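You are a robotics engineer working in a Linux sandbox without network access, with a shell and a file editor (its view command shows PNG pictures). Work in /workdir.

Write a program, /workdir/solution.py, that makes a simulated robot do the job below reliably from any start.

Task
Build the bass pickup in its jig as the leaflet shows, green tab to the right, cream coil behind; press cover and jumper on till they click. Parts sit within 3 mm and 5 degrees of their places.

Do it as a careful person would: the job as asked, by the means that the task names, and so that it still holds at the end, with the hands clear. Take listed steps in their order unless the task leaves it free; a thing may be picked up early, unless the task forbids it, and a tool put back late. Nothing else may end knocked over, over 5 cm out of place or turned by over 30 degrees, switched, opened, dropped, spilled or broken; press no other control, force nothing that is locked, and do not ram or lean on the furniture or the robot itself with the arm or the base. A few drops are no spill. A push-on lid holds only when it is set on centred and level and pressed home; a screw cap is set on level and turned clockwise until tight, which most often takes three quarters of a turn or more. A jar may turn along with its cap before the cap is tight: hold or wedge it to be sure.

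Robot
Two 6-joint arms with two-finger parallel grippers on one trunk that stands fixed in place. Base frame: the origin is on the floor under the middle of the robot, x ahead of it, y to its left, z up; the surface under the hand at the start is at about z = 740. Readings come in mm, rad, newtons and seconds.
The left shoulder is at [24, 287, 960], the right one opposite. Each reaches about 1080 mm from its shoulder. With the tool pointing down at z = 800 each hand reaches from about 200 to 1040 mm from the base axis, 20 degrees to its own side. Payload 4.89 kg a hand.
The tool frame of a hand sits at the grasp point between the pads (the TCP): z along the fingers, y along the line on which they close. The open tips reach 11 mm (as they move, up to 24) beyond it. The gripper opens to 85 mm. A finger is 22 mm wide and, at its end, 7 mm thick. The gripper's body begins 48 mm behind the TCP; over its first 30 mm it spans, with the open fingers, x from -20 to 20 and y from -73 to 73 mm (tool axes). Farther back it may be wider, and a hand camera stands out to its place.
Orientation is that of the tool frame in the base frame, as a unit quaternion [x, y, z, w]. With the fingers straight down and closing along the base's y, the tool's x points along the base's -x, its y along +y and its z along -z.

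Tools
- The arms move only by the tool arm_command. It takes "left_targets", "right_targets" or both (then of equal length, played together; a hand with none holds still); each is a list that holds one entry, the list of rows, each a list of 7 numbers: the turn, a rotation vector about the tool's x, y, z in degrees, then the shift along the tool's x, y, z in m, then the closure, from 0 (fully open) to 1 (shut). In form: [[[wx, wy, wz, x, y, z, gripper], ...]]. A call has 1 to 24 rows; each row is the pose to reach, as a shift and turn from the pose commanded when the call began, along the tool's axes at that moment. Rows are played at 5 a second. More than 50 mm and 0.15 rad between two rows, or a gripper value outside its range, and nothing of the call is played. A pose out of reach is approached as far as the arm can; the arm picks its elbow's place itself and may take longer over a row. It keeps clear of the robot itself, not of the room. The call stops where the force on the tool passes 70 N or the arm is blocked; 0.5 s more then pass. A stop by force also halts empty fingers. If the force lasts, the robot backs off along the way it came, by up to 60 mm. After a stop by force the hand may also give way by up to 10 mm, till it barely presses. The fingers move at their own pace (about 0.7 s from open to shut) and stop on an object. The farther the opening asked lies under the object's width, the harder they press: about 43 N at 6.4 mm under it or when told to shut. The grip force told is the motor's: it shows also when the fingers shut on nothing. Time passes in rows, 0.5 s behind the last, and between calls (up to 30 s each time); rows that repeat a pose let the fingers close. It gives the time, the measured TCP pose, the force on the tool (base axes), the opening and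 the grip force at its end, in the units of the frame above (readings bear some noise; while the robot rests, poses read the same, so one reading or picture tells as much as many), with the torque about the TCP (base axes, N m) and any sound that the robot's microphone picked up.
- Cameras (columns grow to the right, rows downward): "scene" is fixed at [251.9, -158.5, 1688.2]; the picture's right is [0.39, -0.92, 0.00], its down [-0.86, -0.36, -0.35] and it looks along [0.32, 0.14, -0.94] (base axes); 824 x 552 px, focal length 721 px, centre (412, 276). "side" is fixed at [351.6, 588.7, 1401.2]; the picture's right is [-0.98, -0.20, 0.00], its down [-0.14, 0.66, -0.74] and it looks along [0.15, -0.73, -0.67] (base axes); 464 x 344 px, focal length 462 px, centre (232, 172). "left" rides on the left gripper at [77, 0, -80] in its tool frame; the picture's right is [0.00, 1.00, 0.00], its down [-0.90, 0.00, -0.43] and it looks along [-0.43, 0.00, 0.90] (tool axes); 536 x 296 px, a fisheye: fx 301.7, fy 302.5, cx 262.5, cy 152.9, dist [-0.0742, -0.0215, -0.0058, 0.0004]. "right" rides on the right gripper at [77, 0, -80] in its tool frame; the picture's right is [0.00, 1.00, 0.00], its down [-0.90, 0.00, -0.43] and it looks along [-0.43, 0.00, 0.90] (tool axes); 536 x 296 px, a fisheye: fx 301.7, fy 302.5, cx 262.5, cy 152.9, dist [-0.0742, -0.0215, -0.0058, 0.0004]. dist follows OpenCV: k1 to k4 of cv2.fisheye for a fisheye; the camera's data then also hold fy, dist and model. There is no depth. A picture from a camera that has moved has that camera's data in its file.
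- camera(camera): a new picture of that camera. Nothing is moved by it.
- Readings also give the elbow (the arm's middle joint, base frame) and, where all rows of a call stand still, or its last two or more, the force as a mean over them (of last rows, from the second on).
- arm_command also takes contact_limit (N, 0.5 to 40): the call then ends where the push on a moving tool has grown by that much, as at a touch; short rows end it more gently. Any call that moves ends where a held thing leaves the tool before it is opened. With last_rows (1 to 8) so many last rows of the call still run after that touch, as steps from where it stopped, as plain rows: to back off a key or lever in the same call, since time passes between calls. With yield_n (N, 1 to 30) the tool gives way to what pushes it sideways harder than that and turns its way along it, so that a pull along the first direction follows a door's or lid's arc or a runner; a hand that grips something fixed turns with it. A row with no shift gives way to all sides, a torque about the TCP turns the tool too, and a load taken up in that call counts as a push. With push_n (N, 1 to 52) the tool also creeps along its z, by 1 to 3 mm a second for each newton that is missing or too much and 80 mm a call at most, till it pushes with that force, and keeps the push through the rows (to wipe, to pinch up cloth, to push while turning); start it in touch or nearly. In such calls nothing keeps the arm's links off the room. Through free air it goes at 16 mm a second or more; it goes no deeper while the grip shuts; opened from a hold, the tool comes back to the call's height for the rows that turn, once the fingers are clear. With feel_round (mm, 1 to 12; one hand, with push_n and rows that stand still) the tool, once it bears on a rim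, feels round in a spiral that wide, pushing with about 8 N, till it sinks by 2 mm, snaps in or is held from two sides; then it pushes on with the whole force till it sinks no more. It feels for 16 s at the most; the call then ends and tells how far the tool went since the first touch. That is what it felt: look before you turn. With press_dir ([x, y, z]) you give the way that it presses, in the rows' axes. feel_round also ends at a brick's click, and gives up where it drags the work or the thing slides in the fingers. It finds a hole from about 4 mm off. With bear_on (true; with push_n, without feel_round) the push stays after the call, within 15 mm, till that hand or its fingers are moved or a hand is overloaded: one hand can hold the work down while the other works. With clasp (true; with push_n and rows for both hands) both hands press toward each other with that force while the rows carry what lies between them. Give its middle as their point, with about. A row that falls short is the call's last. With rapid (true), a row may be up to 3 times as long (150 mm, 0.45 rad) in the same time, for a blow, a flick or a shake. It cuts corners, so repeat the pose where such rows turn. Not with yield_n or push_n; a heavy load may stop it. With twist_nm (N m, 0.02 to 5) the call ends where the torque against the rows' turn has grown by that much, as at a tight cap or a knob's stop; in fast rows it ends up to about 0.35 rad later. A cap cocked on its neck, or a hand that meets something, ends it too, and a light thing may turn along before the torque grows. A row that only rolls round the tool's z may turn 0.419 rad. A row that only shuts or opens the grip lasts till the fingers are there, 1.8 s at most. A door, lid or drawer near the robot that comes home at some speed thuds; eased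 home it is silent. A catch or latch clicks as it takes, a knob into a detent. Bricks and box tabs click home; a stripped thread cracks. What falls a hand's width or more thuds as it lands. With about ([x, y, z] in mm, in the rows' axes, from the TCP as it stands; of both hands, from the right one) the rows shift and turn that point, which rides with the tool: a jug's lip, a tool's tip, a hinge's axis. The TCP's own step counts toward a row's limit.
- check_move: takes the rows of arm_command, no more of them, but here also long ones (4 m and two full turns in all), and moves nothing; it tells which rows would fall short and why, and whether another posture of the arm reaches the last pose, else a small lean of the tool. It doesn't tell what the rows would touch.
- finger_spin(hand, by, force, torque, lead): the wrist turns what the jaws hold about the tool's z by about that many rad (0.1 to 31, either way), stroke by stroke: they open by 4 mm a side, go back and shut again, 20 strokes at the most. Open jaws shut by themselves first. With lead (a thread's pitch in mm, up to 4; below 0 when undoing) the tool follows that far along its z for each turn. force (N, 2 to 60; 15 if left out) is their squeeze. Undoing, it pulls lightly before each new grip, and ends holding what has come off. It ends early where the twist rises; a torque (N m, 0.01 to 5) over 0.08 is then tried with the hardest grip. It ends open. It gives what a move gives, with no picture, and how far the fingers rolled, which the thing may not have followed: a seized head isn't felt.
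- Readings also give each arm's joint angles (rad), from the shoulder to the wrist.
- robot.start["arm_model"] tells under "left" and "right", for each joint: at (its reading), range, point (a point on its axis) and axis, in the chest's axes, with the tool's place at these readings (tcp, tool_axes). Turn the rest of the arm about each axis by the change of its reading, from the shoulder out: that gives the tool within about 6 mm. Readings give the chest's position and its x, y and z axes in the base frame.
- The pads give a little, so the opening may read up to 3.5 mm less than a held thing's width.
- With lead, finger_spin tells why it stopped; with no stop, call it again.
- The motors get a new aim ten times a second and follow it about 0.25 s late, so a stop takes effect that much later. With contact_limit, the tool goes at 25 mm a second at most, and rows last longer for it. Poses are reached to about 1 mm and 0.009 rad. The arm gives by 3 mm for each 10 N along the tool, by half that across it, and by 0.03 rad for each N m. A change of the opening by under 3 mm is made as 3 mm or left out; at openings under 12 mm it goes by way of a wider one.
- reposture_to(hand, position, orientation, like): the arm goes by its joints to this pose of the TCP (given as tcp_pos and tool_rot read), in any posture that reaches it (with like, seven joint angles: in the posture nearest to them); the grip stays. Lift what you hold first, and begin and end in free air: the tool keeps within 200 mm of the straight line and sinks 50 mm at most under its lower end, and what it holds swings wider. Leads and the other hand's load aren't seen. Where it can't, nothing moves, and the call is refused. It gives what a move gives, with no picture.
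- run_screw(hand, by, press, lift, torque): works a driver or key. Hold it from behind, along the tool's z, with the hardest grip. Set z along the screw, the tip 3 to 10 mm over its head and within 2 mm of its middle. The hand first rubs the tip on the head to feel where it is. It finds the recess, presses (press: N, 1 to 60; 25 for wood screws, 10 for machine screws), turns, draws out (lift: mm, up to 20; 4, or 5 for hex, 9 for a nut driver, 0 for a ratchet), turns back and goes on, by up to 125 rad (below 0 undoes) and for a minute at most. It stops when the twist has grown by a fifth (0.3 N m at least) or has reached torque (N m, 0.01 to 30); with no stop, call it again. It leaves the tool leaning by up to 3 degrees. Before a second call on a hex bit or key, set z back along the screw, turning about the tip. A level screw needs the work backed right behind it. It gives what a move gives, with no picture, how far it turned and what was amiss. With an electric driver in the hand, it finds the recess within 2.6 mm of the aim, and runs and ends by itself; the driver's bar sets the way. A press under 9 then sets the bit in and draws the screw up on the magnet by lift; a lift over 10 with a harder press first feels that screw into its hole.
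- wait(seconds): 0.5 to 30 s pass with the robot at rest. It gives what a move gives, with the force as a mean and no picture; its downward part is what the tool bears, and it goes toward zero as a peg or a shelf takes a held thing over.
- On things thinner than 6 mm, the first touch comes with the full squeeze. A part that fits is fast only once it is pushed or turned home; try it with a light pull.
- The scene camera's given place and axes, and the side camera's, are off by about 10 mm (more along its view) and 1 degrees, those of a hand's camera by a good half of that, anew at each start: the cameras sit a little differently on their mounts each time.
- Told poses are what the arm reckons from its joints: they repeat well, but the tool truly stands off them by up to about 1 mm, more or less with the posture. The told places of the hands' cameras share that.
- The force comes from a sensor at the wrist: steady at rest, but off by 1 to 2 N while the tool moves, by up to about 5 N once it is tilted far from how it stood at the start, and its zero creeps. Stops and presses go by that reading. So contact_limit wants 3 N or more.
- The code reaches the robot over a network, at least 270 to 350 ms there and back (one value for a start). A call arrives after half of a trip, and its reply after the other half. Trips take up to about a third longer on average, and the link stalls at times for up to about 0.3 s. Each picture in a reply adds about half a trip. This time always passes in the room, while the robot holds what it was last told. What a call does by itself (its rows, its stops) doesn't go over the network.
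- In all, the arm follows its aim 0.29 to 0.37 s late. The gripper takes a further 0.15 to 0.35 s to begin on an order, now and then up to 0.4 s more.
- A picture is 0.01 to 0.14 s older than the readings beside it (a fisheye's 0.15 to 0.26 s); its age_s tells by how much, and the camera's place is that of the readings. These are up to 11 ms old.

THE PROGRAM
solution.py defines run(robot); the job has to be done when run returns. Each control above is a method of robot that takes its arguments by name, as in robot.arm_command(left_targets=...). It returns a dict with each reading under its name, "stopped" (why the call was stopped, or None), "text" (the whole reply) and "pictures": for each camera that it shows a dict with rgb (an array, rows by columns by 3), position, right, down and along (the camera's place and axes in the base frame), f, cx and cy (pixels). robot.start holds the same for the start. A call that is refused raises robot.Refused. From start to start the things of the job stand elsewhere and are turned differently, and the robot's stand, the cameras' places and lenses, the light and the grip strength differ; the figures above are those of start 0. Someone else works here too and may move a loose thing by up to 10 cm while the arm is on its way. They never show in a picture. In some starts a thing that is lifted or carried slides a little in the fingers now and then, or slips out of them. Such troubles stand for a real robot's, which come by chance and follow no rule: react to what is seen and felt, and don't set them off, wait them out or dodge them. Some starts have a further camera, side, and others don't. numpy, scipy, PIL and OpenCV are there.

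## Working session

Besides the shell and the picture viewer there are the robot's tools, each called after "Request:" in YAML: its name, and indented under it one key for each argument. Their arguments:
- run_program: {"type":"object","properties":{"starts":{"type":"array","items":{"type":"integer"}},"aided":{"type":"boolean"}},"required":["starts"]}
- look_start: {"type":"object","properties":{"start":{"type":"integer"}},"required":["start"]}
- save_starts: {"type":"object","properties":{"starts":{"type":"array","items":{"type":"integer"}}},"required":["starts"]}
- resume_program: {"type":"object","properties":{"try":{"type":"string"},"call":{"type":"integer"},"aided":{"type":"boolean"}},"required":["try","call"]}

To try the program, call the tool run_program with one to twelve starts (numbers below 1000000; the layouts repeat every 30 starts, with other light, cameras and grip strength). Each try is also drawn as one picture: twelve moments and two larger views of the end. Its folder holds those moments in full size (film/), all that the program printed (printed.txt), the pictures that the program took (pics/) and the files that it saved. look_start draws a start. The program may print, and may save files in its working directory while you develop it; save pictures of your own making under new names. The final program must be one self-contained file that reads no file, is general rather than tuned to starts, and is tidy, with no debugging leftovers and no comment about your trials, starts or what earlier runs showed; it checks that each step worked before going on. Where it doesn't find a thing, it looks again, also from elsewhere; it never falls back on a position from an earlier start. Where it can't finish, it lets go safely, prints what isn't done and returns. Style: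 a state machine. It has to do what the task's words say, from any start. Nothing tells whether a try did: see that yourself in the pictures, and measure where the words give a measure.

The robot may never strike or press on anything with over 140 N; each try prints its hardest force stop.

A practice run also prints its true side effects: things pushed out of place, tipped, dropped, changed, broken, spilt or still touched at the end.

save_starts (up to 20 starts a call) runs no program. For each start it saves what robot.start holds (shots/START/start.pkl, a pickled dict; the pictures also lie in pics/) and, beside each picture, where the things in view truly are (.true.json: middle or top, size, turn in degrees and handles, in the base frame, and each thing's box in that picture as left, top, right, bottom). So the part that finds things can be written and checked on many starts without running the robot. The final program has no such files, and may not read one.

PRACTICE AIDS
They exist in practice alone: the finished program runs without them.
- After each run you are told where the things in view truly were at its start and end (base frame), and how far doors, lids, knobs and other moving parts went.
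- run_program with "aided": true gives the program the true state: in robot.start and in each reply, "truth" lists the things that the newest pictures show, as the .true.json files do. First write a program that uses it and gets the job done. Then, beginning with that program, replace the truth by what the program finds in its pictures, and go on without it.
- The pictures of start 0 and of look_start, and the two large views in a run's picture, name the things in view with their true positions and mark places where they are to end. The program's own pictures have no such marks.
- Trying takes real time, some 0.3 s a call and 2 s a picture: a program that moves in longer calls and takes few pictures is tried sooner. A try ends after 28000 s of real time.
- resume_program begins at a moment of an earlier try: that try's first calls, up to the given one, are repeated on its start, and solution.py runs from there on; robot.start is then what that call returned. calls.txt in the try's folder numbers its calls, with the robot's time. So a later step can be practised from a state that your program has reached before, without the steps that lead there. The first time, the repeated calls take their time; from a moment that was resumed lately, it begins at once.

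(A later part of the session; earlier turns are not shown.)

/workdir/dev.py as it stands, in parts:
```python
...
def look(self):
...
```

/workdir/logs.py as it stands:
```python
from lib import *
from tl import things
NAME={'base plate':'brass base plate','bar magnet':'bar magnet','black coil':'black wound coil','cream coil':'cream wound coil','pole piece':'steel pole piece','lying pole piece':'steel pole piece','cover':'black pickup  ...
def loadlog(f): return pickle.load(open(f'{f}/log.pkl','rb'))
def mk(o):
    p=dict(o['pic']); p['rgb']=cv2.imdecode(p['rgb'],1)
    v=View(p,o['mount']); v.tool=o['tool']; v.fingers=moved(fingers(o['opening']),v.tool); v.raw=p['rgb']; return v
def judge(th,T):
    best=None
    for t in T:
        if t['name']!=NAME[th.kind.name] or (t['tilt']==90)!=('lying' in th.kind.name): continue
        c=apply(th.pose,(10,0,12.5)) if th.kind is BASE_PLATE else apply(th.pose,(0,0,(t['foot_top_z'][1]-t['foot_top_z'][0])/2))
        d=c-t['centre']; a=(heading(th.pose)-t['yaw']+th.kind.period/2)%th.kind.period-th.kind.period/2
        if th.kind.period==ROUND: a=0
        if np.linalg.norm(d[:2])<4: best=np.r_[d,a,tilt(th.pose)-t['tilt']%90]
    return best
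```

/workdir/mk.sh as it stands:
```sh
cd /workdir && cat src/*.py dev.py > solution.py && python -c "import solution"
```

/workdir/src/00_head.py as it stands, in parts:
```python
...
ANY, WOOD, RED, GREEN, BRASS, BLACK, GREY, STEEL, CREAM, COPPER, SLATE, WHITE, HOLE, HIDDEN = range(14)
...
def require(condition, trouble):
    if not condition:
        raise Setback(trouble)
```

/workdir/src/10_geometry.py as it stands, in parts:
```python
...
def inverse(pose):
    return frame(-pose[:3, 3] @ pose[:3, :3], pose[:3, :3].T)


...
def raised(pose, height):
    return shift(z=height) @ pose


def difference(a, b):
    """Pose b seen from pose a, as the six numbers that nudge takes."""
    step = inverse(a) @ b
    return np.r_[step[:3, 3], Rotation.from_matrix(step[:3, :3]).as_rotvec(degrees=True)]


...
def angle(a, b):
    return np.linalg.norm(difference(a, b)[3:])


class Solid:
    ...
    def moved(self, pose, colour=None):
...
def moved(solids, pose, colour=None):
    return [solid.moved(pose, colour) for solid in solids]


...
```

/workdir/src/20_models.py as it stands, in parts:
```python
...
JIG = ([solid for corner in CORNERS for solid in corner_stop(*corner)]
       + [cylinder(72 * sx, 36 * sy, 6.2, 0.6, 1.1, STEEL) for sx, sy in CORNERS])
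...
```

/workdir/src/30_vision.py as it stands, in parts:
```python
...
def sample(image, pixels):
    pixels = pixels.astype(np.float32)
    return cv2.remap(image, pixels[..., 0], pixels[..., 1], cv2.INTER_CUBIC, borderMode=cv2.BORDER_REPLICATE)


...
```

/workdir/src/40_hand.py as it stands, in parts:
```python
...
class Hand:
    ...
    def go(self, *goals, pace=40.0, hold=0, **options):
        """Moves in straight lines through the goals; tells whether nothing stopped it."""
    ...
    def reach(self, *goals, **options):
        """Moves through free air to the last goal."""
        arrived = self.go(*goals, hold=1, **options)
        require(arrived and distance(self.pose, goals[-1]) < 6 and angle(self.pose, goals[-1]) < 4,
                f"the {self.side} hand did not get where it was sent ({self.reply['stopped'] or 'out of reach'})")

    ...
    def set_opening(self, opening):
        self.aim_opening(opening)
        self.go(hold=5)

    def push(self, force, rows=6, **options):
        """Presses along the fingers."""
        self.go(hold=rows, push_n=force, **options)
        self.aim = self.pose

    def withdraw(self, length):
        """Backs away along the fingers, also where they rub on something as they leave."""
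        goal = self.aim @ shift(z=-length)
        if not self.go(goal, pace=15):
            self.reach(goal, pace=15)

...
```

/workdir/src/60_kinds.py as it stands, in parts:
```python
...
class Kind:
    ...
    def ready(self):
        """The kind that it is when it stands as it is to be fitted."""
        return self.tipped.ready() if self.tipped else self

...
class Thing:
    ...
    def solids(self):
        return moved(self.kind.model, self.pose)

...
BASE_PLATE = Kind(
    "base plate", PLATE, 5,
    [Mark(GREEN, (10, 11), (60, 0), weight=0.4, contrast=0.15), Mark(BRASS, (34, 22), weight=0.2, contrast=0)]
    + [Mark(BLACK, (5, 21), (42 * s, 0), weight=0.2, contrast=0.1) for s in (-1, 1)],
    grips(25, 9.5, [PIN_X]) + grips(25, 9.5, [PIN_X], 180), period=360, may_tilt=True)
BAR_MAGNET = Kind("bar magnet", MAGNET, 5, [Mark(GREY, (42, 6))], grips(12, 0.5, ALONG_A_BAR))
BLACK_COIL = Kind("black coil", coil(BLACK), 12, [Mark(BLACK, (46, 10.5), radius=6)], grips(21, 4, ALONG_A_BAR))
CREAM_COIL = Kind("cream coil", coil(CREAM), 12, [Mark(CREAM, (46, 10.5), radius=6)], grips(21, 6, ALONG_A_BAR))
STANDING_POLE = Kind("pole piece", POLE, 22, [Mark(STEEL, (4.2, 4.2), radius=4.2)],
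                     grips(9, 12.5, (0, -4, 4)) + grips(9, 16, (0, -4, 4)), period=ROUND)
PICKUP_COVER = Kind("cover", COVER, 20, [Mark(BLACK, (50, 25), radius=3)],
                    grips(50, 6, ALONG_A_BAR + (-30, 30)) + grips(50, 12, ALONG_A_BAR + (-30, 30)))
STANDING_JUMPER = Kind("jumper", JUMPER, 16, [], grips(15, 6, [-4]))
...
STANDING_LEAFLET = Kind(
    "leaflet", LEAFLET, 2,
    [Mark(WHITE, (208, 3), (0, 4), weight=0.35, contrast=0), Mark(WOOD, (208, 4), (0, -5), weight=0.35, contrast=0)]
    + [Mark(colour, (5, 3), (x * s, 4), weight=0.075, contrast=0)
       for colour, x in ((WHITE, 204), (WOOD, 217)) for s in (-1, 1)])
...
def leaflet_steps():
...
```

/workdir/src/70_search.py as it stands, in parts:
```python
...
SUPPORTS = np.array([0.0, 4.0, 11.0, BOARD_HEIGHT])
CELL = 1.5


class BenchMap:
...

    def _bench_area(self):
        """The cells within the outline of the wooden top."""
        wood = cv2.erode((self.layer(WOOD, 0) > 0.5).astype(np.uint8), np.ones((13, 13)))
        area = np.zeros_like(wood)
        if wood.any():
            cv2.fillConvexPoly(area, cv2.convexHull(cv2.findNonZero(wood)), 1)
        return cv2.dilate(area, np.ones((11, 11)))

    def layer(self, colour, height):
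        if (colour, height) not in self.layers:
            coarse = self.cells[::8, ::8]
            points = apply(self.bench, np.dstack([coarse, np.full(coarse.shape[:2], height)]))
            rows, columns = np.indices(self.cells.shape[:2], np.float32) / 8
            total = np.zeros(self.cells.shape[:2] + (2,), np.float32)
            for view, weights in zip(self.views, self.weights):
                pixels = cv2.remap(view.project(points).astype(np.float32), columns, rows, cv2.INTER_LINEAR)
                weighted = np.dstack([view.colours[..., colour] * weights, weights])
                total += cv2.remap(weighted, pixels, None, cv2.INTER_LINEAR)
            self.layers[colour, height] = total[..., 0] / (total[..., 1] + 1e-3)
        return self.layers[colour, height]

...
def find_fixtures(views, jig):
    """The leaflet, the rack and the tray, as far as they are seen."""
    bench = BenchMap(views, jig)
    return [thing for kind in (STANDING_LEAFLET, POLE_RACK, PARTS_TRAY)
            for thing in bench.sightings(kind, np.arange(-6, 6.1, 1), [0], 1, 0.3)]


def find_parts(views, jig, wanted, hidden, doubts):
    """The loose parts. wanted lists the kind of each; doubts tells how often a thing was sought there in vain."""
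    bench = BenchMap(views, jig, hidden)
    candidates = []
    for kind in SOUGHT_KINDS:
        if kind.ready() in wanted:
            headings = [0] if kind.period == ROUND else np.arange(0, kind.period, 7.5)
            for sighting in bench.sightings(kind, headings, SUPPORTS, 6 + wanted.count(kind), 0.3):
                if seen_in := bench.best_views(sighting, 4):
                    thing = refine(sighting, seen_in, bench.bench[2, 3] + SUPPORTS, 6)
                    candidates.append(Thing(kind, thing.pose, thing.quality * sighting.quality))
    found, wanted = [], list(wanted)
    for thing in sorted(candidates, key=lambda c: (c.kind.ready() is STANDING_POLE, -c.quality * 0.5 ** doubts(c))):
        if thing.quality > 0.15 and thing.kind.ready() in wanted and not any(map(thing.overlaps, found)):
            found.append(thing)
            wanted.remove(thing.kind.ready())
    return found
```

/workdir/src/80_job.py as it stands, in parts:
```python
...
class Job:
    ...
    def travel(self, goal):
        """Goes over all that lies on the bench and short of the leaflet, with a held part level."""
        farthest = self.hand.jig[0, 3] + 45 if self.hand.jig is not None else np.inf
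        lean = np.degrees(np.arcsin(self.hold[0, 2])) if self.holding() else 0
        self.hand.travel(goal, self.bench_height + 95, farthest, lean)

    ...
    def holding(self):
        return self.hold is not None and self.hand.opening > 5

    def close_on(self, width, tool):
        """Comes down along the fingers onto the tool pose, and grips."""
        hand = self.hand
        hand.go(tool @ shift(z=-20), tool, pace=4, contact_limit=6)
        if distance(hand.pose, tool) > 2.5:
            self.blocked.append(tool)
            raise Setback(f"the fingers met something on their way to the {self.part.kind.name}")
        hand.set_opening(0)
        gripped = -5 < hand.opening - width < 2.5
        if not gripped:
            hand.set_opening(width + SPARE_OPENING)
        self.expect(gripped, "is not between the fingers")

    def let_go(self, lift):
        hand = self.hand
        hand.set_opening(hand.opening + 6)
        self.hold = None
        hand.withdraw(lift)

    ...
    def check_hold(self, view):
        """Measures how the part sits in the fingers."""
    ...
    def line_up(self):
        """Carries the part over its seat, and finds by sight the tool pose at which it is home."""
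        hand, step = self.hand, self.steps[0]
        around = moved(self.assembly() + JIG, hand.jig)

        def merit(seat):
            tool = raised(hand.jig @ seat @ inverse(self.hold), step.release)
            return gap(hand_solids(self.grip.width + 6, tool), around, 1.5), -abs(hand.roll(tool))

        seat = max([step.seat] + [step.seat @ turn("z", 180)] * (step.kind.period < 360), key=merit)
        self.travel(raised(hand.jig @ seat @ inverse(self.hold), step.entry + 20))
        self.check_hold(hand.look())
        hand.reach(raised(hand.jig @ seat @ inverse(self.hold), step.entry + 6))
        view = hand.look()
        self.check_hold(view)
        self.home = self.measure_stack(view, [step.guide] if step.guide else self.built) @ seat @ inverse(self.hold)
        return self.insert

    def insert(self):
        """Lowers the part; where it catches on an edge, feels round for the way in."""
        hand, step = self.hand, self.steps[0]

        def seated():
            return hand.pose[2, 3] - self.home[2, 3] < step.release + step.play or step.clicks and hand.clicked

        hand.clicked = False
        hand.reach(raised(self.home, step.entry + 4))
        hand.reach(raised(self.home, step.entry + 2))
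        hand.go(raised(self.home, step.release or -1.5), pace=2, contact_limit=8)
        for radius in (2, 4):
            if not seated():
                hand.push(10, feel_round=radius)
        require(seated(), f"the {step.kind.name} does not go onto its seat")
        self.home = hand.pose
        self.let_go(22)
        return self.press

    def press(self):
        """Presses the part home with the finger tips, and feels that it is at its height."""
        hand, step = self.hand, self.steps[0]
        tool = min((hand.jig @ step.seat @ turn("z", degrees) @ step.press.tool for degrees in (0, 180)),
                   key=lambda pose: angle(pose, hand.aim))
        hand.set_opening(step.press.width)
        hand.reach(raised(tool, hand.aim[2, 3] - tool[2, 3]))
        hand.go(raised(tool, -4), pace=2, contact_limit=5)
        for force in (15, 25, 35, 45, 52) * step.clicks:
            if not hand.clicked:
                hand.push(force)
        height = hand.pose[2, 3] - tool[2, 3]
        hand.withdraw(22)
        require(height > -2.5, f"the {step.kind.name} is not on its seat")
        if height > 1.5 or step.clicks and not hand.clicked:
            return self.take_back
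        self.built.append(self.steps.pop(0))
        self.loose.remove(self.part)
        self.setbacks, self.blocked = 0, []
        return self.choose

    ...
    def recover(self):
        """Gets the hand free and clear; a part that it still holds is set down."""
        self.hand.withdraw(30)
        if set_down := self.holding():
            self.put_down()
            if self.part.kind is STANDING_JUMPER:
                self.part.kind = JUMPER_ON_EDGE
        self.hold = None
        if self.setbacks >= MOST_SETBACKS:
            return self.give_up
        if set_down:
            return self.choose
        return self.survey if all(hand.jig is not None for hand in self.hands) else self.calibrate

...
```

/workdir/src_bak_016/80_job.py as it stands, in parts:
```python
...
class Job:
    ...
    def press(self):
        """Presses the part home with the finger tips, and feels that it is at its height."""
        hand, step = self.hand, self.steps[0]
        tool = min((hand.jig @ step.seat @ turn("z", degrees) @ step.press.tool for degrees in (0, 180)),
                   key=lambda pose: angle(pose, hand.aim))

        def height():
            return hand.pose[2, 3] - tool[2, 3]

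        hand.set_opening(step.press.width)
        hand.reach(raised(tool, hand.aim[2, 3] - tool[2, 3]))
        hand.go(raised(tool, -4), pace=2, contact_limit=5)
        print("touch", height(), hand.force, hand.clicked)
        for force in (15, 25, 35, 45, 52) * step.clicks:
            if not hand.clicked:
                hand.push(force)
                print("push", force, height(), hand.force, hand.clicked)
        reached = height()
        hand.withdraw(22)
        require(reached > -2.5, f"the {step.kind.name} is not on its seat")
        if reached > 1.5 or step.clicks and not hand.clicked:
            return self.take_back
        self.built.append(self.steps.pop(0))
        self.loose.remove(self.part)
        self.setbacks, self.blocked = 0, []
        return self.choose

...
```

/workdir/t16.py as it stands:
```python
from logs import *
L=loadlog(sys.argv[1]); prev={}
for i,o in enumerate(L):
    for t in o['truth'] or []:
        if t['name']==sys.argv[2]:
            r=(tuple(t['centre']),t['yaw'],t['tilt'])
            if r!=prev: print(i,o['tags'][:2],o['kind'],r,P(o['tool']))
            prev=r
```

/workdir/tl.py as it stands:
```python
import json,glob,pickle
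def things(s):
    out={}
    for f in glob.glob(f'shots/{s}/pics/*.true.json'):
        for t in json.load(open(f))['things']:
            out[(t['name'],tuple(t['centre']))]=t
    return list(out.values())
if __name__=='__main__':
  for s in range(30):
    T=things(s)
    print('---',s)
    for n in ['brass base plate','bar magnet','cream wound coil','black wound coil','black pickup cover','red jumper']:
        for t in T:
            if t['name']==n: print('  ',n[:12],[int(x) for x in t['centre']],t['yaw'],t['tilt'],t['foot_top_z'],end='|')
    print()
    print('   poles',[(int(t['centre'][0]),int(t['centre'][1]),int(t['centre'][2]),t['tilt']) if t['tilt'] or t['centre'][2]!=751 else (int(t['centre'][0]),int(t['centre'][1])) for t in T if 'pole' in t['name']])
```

View /workdir/v/a.png

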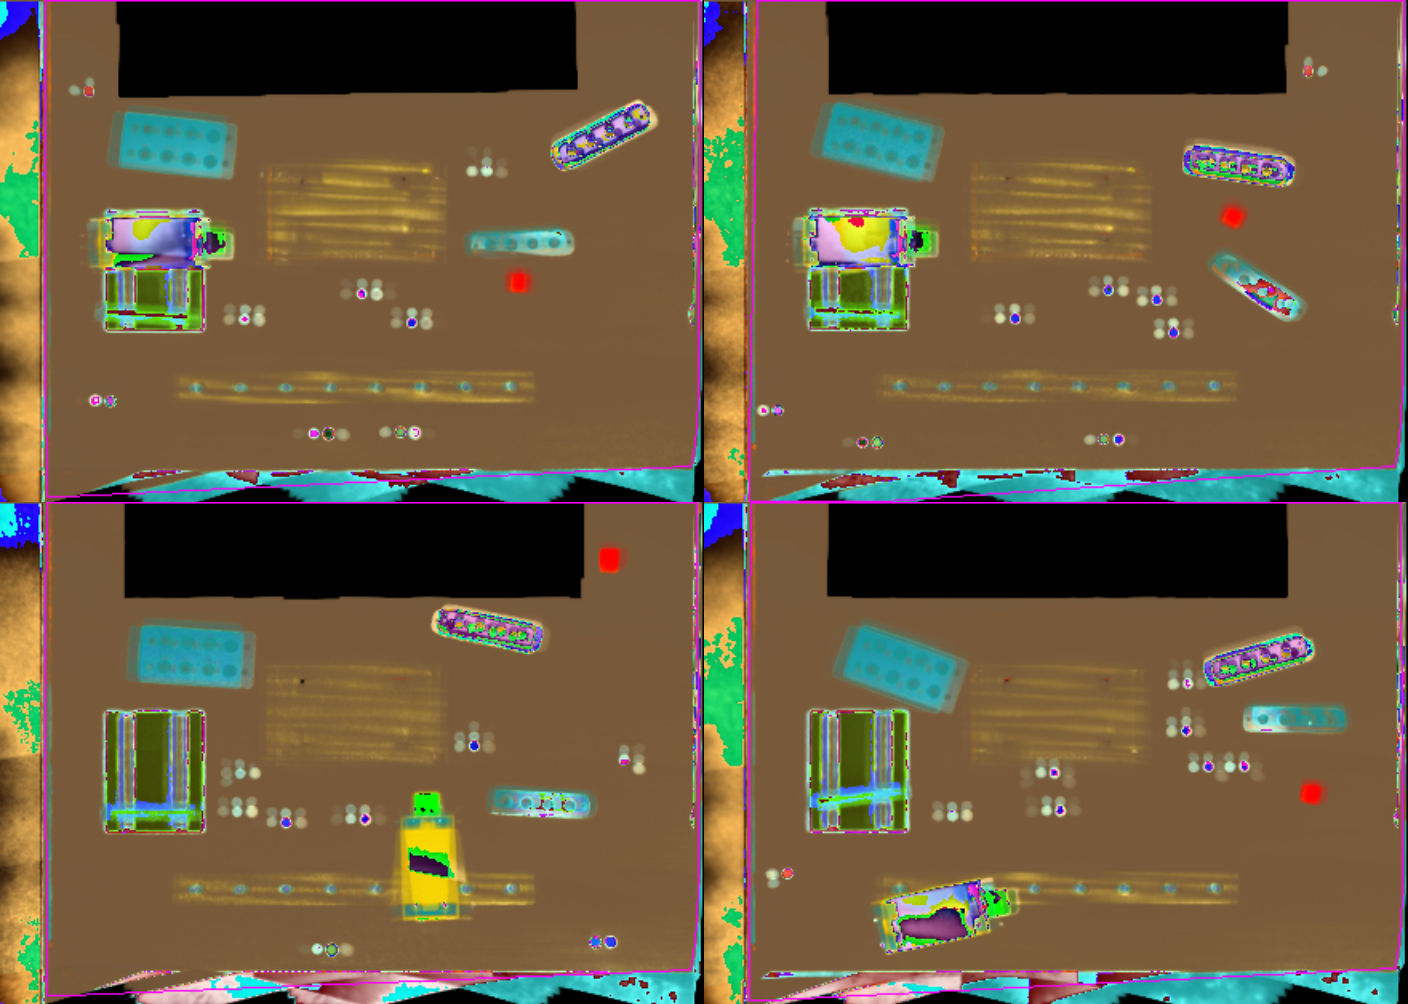

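```bash
cd /workdir && python - <<'E'
def sub(path, old, new):
    s=open(path).read()
    assert old in s, (path, old)
    open(path,'w').write(s.replace(old,new,1))
p='src/70_search.py'
s=open(p).read()
a=s.index('    def _bench_area(self):'); b=s.index('    def layer(self')
s=s[:a]+'''    def _bench_area(self):
        """The cells behind the front edge of the wooden top and between its sides."""
        wood, from_first = self.layer(WOOD, 0) > 0.5, np.logical_or.accumulate
        rows, columns = wood.mean(1) > 0.5, wood.mean(0) > 0.4
        area = np.outer(from_first(rows), from_first(columns) & from_first(columns[::-1])[::-1])
        return cv2.erode(area.astype(np.uint8), np.ones((3, 3)))

    def contains(self, thing):
        cell = (difference(self.bench, thing.pose)[:2] - self.cells[0, 0]) / CELL
        return sample(self.area, cell[None, None])[0, 0] > 0

'''+s[b:]
open(p,'w').write(s)
sub(p,"if thing.quality > 0.15 and thing.kind.ready() in wanted and not any(map(thing.overlaps, found)):","if thing.kind.ready() in wanted and not any(map(thing.overlaps, found)):")
sub(p,"""                    candidates.append(Thing(kind, thing.pose, thing.quality * sighting.quality))
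""","""                    thing.quality *= sighting.quality
                    if thing.quality > 0.15 and bench.contains(thing):
                        candidates.append(thing)
""")
E
cat > t12.py <<'E'
from logs import *
from multiprocessing import Pool
def one(f):
    s=int(f.split('start')[1])
    try: L=loadlog(f)
    except Exception: return ''
    S=[o for o in L if 'survey' in o['tags'] or 'scan' in o['tags']][:12]
    if len(S)<12: return ''
    V=[mk(o) for o in S]; J=S[-1]['jig']; F=find_fixtures(V,J)
    hidden=[x for t in F if t.kind is STANDING_LEAFLET for x in t.solids()]+moved(JIG,J)
    R=find_parts(V,J,[x.kind for x in leaflet_steps()]+[STANDING_POLE,BAR_MAGNET,BLACK_COIL,CREAM_COIL,PICKUP_COVER,BASE_PLATE,STANDING_JUMPER],hidden,lambda t:0); T=things(s%30)
    o=[]; lo={}
    for t in R:
        e=judge(t,T)
        if e is None: o.append(f'{t.kind.name[:9]} {t.quality:.2f}{(inverse(J)@t.pose)[:3,3].round().astype(int)}')
        else: lo[t.kind.name]=min(lo.get(t.kind.name,9),t.quality)
    k=min(lo,key=lo.get)
    return f"{f[5:]} fx{len(F)} n={sum(judge(t,T) is not None for t in R)} low {k[:9]} {lo[k]:.2f} | "+', '.join(o)
if __name__=='__main__':
    cv2.setNumThreads(1)
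    with Pool(4) as p:
        for r in p.imap(one,sys.argv[1:]):
            if r: print(' '.join(r.split()),flush=True)
E
nproc; OMP_NUM_THREADS=1 python t12.py runs/010_* runs/016_* runs/018_*
```

```text
2
010_start17 fx3 n=14 low bar magne 0.38 | lying pol 0.22[317 -98 -10]
010_start19 fx3 n=14 low bar magne 0.33 | lying pol 0.20[318 -98 -14]
010_start25 fx3 n=14 low bar magne 0.37 | bar magne 0.20[ 230 -238 0], lying pol 0.22[318 -97 -14]
010_start26 fx3 n=14 low bar magne 0.38 | bar magne 0.23[ 201 -237 4], lying pol 0.20[317 -98 -10]
010_start27 fx3 n=14 low pole piec 0.30 | bar magne 0.22[ 229 -238 0], lying pol 0.22[317 -97 -10]
010_start28 fx3 n=14 low bar magne 0.28 | bar magne 0.17[ 284 -237 3], pole piec 0.26[320 -97 -6]
010_start29 fx3 n=14 low bar magne 0.34 | bar magne 0.20[ 284 -237 6], pole piec 0.22[ 322 -100 -10]
010_start4 fx3 n=14 low bar magne 0.36 | bar magne 0.18[ 286 -237 4], lying pol 0.24[319 -98 -14]
016_start0 fx3 n=14 low bar magne 0.37 | lying pol 0.23[317 -97 -10]
016_start1 fx3 n=14 low bar magne 0.38 | lying pol 0.19[319 -95 -14]
016_start10 fx3 n=14 low bar magne 0.41 | lying pol 0.18[316 -96 -10]
016_start11 fx3 n=14 low bar magne 0.32 | lying pol 0.20[318 -95 -14]
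016_start13 fx3 n=14 low bar magne 0.28 | lying pol 0.20[318 -97 -10]
016_start17 fx3 n=14 low bar magne 0.35 | lying pol 0.19[318 -95 -10]
016_start19 fx3 n=14 low bar magne 0.32 | lying pol 0.19[318 -98 -14]
016_start2 fx3 n=14 low bar magne 0.36 | pole piec 0.23[ 320 -100 -7]
016_start24 fx3 n=14 low bar magne 0.36 | lying pol 0.18[317 -99 -14]
016_start4 fx3 n=14 low bar magne 0.37 | lying pol 0.21[317 -99 -14]
016_start6 fx3 n=14 low bar magne 0.36 | lying pol 0.16[317 -97 -10]
016_start8 fx3 n=14 low bar magne 0.34 | lying pol 0.19[317 -99 -10]
018_start10 fx3 n=14 low bar magne 0.42 | lying pol 0.19[316 -97 -10]
018_start13 fx3 n=14 low bar magne 0.29 | lying pol 0.20[318 -97 -10]
018_start14 fx3 n=14 low bar magne 0.37 | lying pol 0.16[317 -97 -10]
018_start15 fx3 n=14 low bar magne 0.38 | lying pol 0.22[318 -99 -14]
018_start18 fx3 n=14 low bar magne 0.37 | lying pol 0.22[ 317 -100 -10]
018_start20 fx3 n=14 low bar magne 0.35 | lying pol 0.19[320 -94 -14]
018_start21 fx3 n=14 low bar magne 0.37 | lying pol 0.19[318 -98 -14]
018_start22 fx3 n=14 low bar magne 0.31 | lying pol 0.16[317 -97 -10]
018_start4 fx3 n=14 low bar magne 0.37 | lying pol 0.22[318 -97 -14]
018_start5 fx3 n=14 low bar magne 0.42 | lying pol 0.21[317 -99 -10]
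018_start7 fx3 n=14 low bar magne 0.25 |
018_start9 fx3 n=14 low bar magne 0.28 | pole piec 0.22[319 -99 -6]
```

```bash
cd /workdir && python - <<'E'
def sub(path, old, new):
    s=open(path).read()
    assert old in s, (path, old)
    open(path,'w').write(s.replace(old,new,1))
p='src/70_search.py'
sub(p,'''        rows, columns = wood.mean(1) > 0.5, wood.mean(0) > 0.4
''','''        rows, columns = wood.mean(1) > 0.5, (wood.mean(0) > 0.4) & (np.abs(self.cells[0, :, 0]) < OWN_HALF_WIDTH)
''')
sub(p,'CELL = 1.5\n','OWN_HALF_WIDTH = 308.0      # farther from the jig, the neighbours have their things\nCELL = 1.5\n')
j='src/80_job.py'
sub(j,'''        """Lowers the part; where it catches on an edge, feels round for the way in."""
        hand, step = self.hand, self.steps[0]

        def seated():
            return hand.pose[2, 3] - self.home[2, 3] < step.release + step.play or step.clicks and hand.clicked

        hand.clicked = False
        hand.reach(raised(self.home, step.entry + 4))
        hand.reach(raised(self.home, step.entry + 2))
        hand.go(raised(self.home, step.release or -1.5), pace=2, contact_limit=8)
        for radius in (2, 4):
            if not seated():
                hand.push(10, feel_round=radius)
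        require(seated(), f"the {step.kind.name} does not go onto its seat")
        self.home = hand.pose
        self.let_go(22)
        return self.press
''','''        """Lowers the part; where it catches on an edge, feels round for the way in."""
        hand, step = self.hand, self.steps[0]

        def height():
            return hand.pose[2, 3] - self.home[2, 3]

        hand.reach(raised(self.home, step.entry + 4))
        hand.reach(raised(self.home, step.entry + 2))
        hand.go(raised(self.home, step.release or -1.5), pace=2, contact_limit=8)
        for radius in (2, 4):
            if height() > step.release + step.play and self.holding() and not hand.clicked:
                hand.push(10, feel_round=radius)
        guided = height() < max(step.release + step.play, step.entry - 5)
        require(guided or hand.clicked, f"the {step.kind.name} does not go onto its seat")
        self.let_go(22)
        return self.press
''')
sub(j,'''        hand.go(raised(tool, -4), pace=2, contact_limit=5)
        for force in (15, 25, 35, 45, 52) * step.clicks:
            if not hand.clicked:
                hand.push(force)
        height = hand.pose[2, 3] - tool[2, 3]
        hand.withdraw(22)
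        require(height > -2.5, f"the {step.kind.name} is not on its seat")
        if height > 1.5 or step.clicks and not hand.clicked:
            return self.take_back
''','''        hand.go(raised(tool, -4), pace=2, contact_limit=5)
        if 1.2 < height() < step.entry - 4:
            hand.push(10)
        for force in (15, 25, 35, 45, 52) * step.clicks:
            if not hand.clicked and abs(height()) < 2.5:
                hand.push(force)
        reached = height()
        hand.withdraw(22)
        require(reached > -2.5, f"the {step.kind.name} is not on its seat")
        if reached > 1.2 or step.clicks and not hand.clicked:
            self.home = raised(self.home, max(reached - 2, 0))
            return self.take_back
''')
sub(j,'''                   key=lambda pose: angle(pose, hand.aim))
        hand.set_opening(step.press.width)
''','''                   key=lambda pose: angle(pose, hand.aim))

        def height():
            return hand.pose[2, 3] - tool[2, 3]

        hand.set_opening(step.press.width)
''')
sub(j,'''        self.travel(raised(hand.jig @ seat @ inverse(self.hold), step.entry + 20))
        self.check_hold(hand.look())
''','''        self.home, hand.clicked = hand.jig @ seat @ inverse(self.hold), False
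        self.travel(raised(self.home, step.entry + 20))
        self.check_hold(hand.look())
''')
sub(j,'''        self.hand.withdraw(30)
        if set_down := self.holding():
''','''        self.hand.withdraw(30)
        if self.lost_over_seat():
            self.hold = None
            return self.press
        if set_down := self.holding():
''')
sub(j,'''    def close_on(self, width, tool):''','''    def lost_over_seat(self):
        """Whether the part has left the fingers so near its seat that it may have dropped onto it."""
        return (self.hold is not None and not self.holding() and self.home is not None
                and np.hypot(*difference(self.home, self.hand.pose)[:2]) < 6)

    def close_on(self, width, tool):''')
sub(j,'''        self.setbacks, self.blocked = 0, []
''','''        self.setbacks, self.blocked, self.home = 0, [], None
''')
E
sed -n '/def insert/,/def finish/p' src/80_job.py; sh mk.sh; python t16.py runs/018_start18 "brass base plate" | cut -c1-110 | head -5
```

```text
    def insert(self):
        """Lowers the part; where it catches on an edge, feels round for the way in."""
        hand, step = self.hand, self.steps[0]

        def height():
            return hand.pose[2, 3] - self.home[2, 3]

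        hand.reach(raised(self.home, step.entry + 4))
        hand.reach(raised(self.home, step.entry + 2))
        hand.go(raised(self.home, step.release or -1.5), pace=2, contact_limit=8)
        for radius in (2, 4):
            if height() > step.release + step.play and self.holding() and not hand.clicked:
                hand.push(10, feel_round=radius)
        guided = height() < max(step.release + step.play, step.entry - 5)
        require(guided or hand.clicked, f"the {step.kind.name} does not go onto its seat")
        self.let_go(22)
        return self.press

    def press(self):
        """Presses the part home with the finger tips, and feels that it is at its height."""
        hand, step = self.hand, self.steps[0]
        tool = min((hand.jig @ step.seat @ turn("z", degrees) @ step.press.tool for degrees in (0, 180)),
                   key=lambda pose: angle(pose, hand.aim))

        def height():
            return hand.pose[2, 3] - tool[2, 3]

        hand.set_opening(step.press.width)
        hand.reach(raised(tool, hand.aim[2, 3] - tool[2, 3]))
        hand.go(raised(tool, -4), pace=2, contact_limit=5)
        if 1.2 < height() < step.entry - 4:
            hand.push(10)
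        for force in (15, 25, 35, 45, 52) * step.clicks:
            if not hand.clicked and abs(height()) < 2.5:
                hand.push(force)
        reached = height()
        hand.withdraw(22)
        require(reached > -2.5, f"the {step.kind.name} is not on its seat")
        if reached > 1.2 or step.clicks and not hand.clicked:
            self.home = raised(self.home, max(reached - 2, 0))
            return self.take_back
        self.built.append(self.steps.pop(0))
        self.loose.remove(self.part)
        self.setbacks, self.blocked, self.home = 0, [], None
        return self.choose

    def take_back(self):
        """Grips a part that has not gone home again, so that it can be fitted anew."""
        hand = self.hand
        hand.set_opening(self.grip.width + SPARE_OPENING)
        hand.reach(raised(self.home, hand.aim[2, 3] - self.home[2, 3]))
        self.close_on(self.grip.width, self.home)
        self.hold = inverse(self.grip.tool)
        raise Setback(f"the {self.part.kind.name} does not go home")

    # ---- states: the end, and setbacks

    def finish(self):
0 ['calibrate', 'g'] None ((591.0, 311.0, 763.0), 92.0, 0) [554.24  29.72 971.69 179.92 179.96]
28 ['survey', 'g'] base plate ((584.0, 234.0, 755.0), 177.0, 5) [ 734.94  155.32  923.16 -179.76  174.96]
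42 ['line_up', 'g'] base plate ((635.0, 100.0, 791.0), -90.0, 0) [635.06 152.27 812.68 -89.85 179.8 ]
43 ['line_up', 'g'] base plate ((635.0, 100.0, 777.0), -90.0, 0) [635.36 152.07 798.79 -89.87 179.81]
44 ['approach', 'g'] bar magnet ((635.0, 100.0, 766.0), -90.0, 0) [533.9  242.94 847.73  87.61 179.9 ]
```

```bash
cd /workdir && cat runs/01[3-8]*/dev.txt | grep "~" | sort | uniq -c; python - <<'E'
def sub(path, old, new):
    s=open(path).read()
    assert old in s, (path, old)
    open(path,'w').write(s.replace(old,new,1))
j='src/80_job.py'
sub(j,'''        if 1.2 < height() < step.entry - 4:''','''        if 1.5 < height() < step.entry - 4:''')
sub(j,'''        if reached > 1.2 or step.clicks and not hand.clicked:
            self.home = raised(self.home, max(reached - 2, 0))
''','''        if reached > 1.5 or step.clicks and not hand.clicked:
            self.home = raised(self.home, max(reached - 3, step.release))
''')
E
sh mk.sh; cat runs/01[5-8]*/dev.txt | grep -A0 "^touch" | awk '{print $2}' | sort -n | awk '{a[NR]=$1} END{print a[1],a[2],a[3],a[int(NR/2)],a[NR-4],a[NR-3],a[NR-2],a[NR-1],a[NR]}'; cat runs/01[5-8]*/dev.txt | grep "^push" | grep True | awk '{print $2, $3}' | sort -n | tr '\n' ';'
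```

```text
     43    ~ heard: snap
-0.62 -0.62 -0.60  1.31 1.39 1.39 1.50 3.39
15 -0.29;15 -0.30;15 -0.30;15 -0.38;15 -0.40;15 -0.48;15 -0.50;15 -0.58;15 -0.60;15 -0.69;15 -0.70;15 -0.88;15 -0.98;25 -0.11;25 -0.30;25 -0.40;25 -0.41;25 -0.41;25 -0.42;25 -0.43;25 -0.43;25 -0.47;25 -0.49;25 -0.49;25 -0.53;25 -0.59;25 -0.60;25 -0.61;25 -0.61;25 -0.69;25 -0.70;25 -0.70;25 -0.89;25 -0.99;25 -1.00;25 -1.08;25 -1.20;25 0.20;35 -0.50;35 -0.54;35 -0.55;
```

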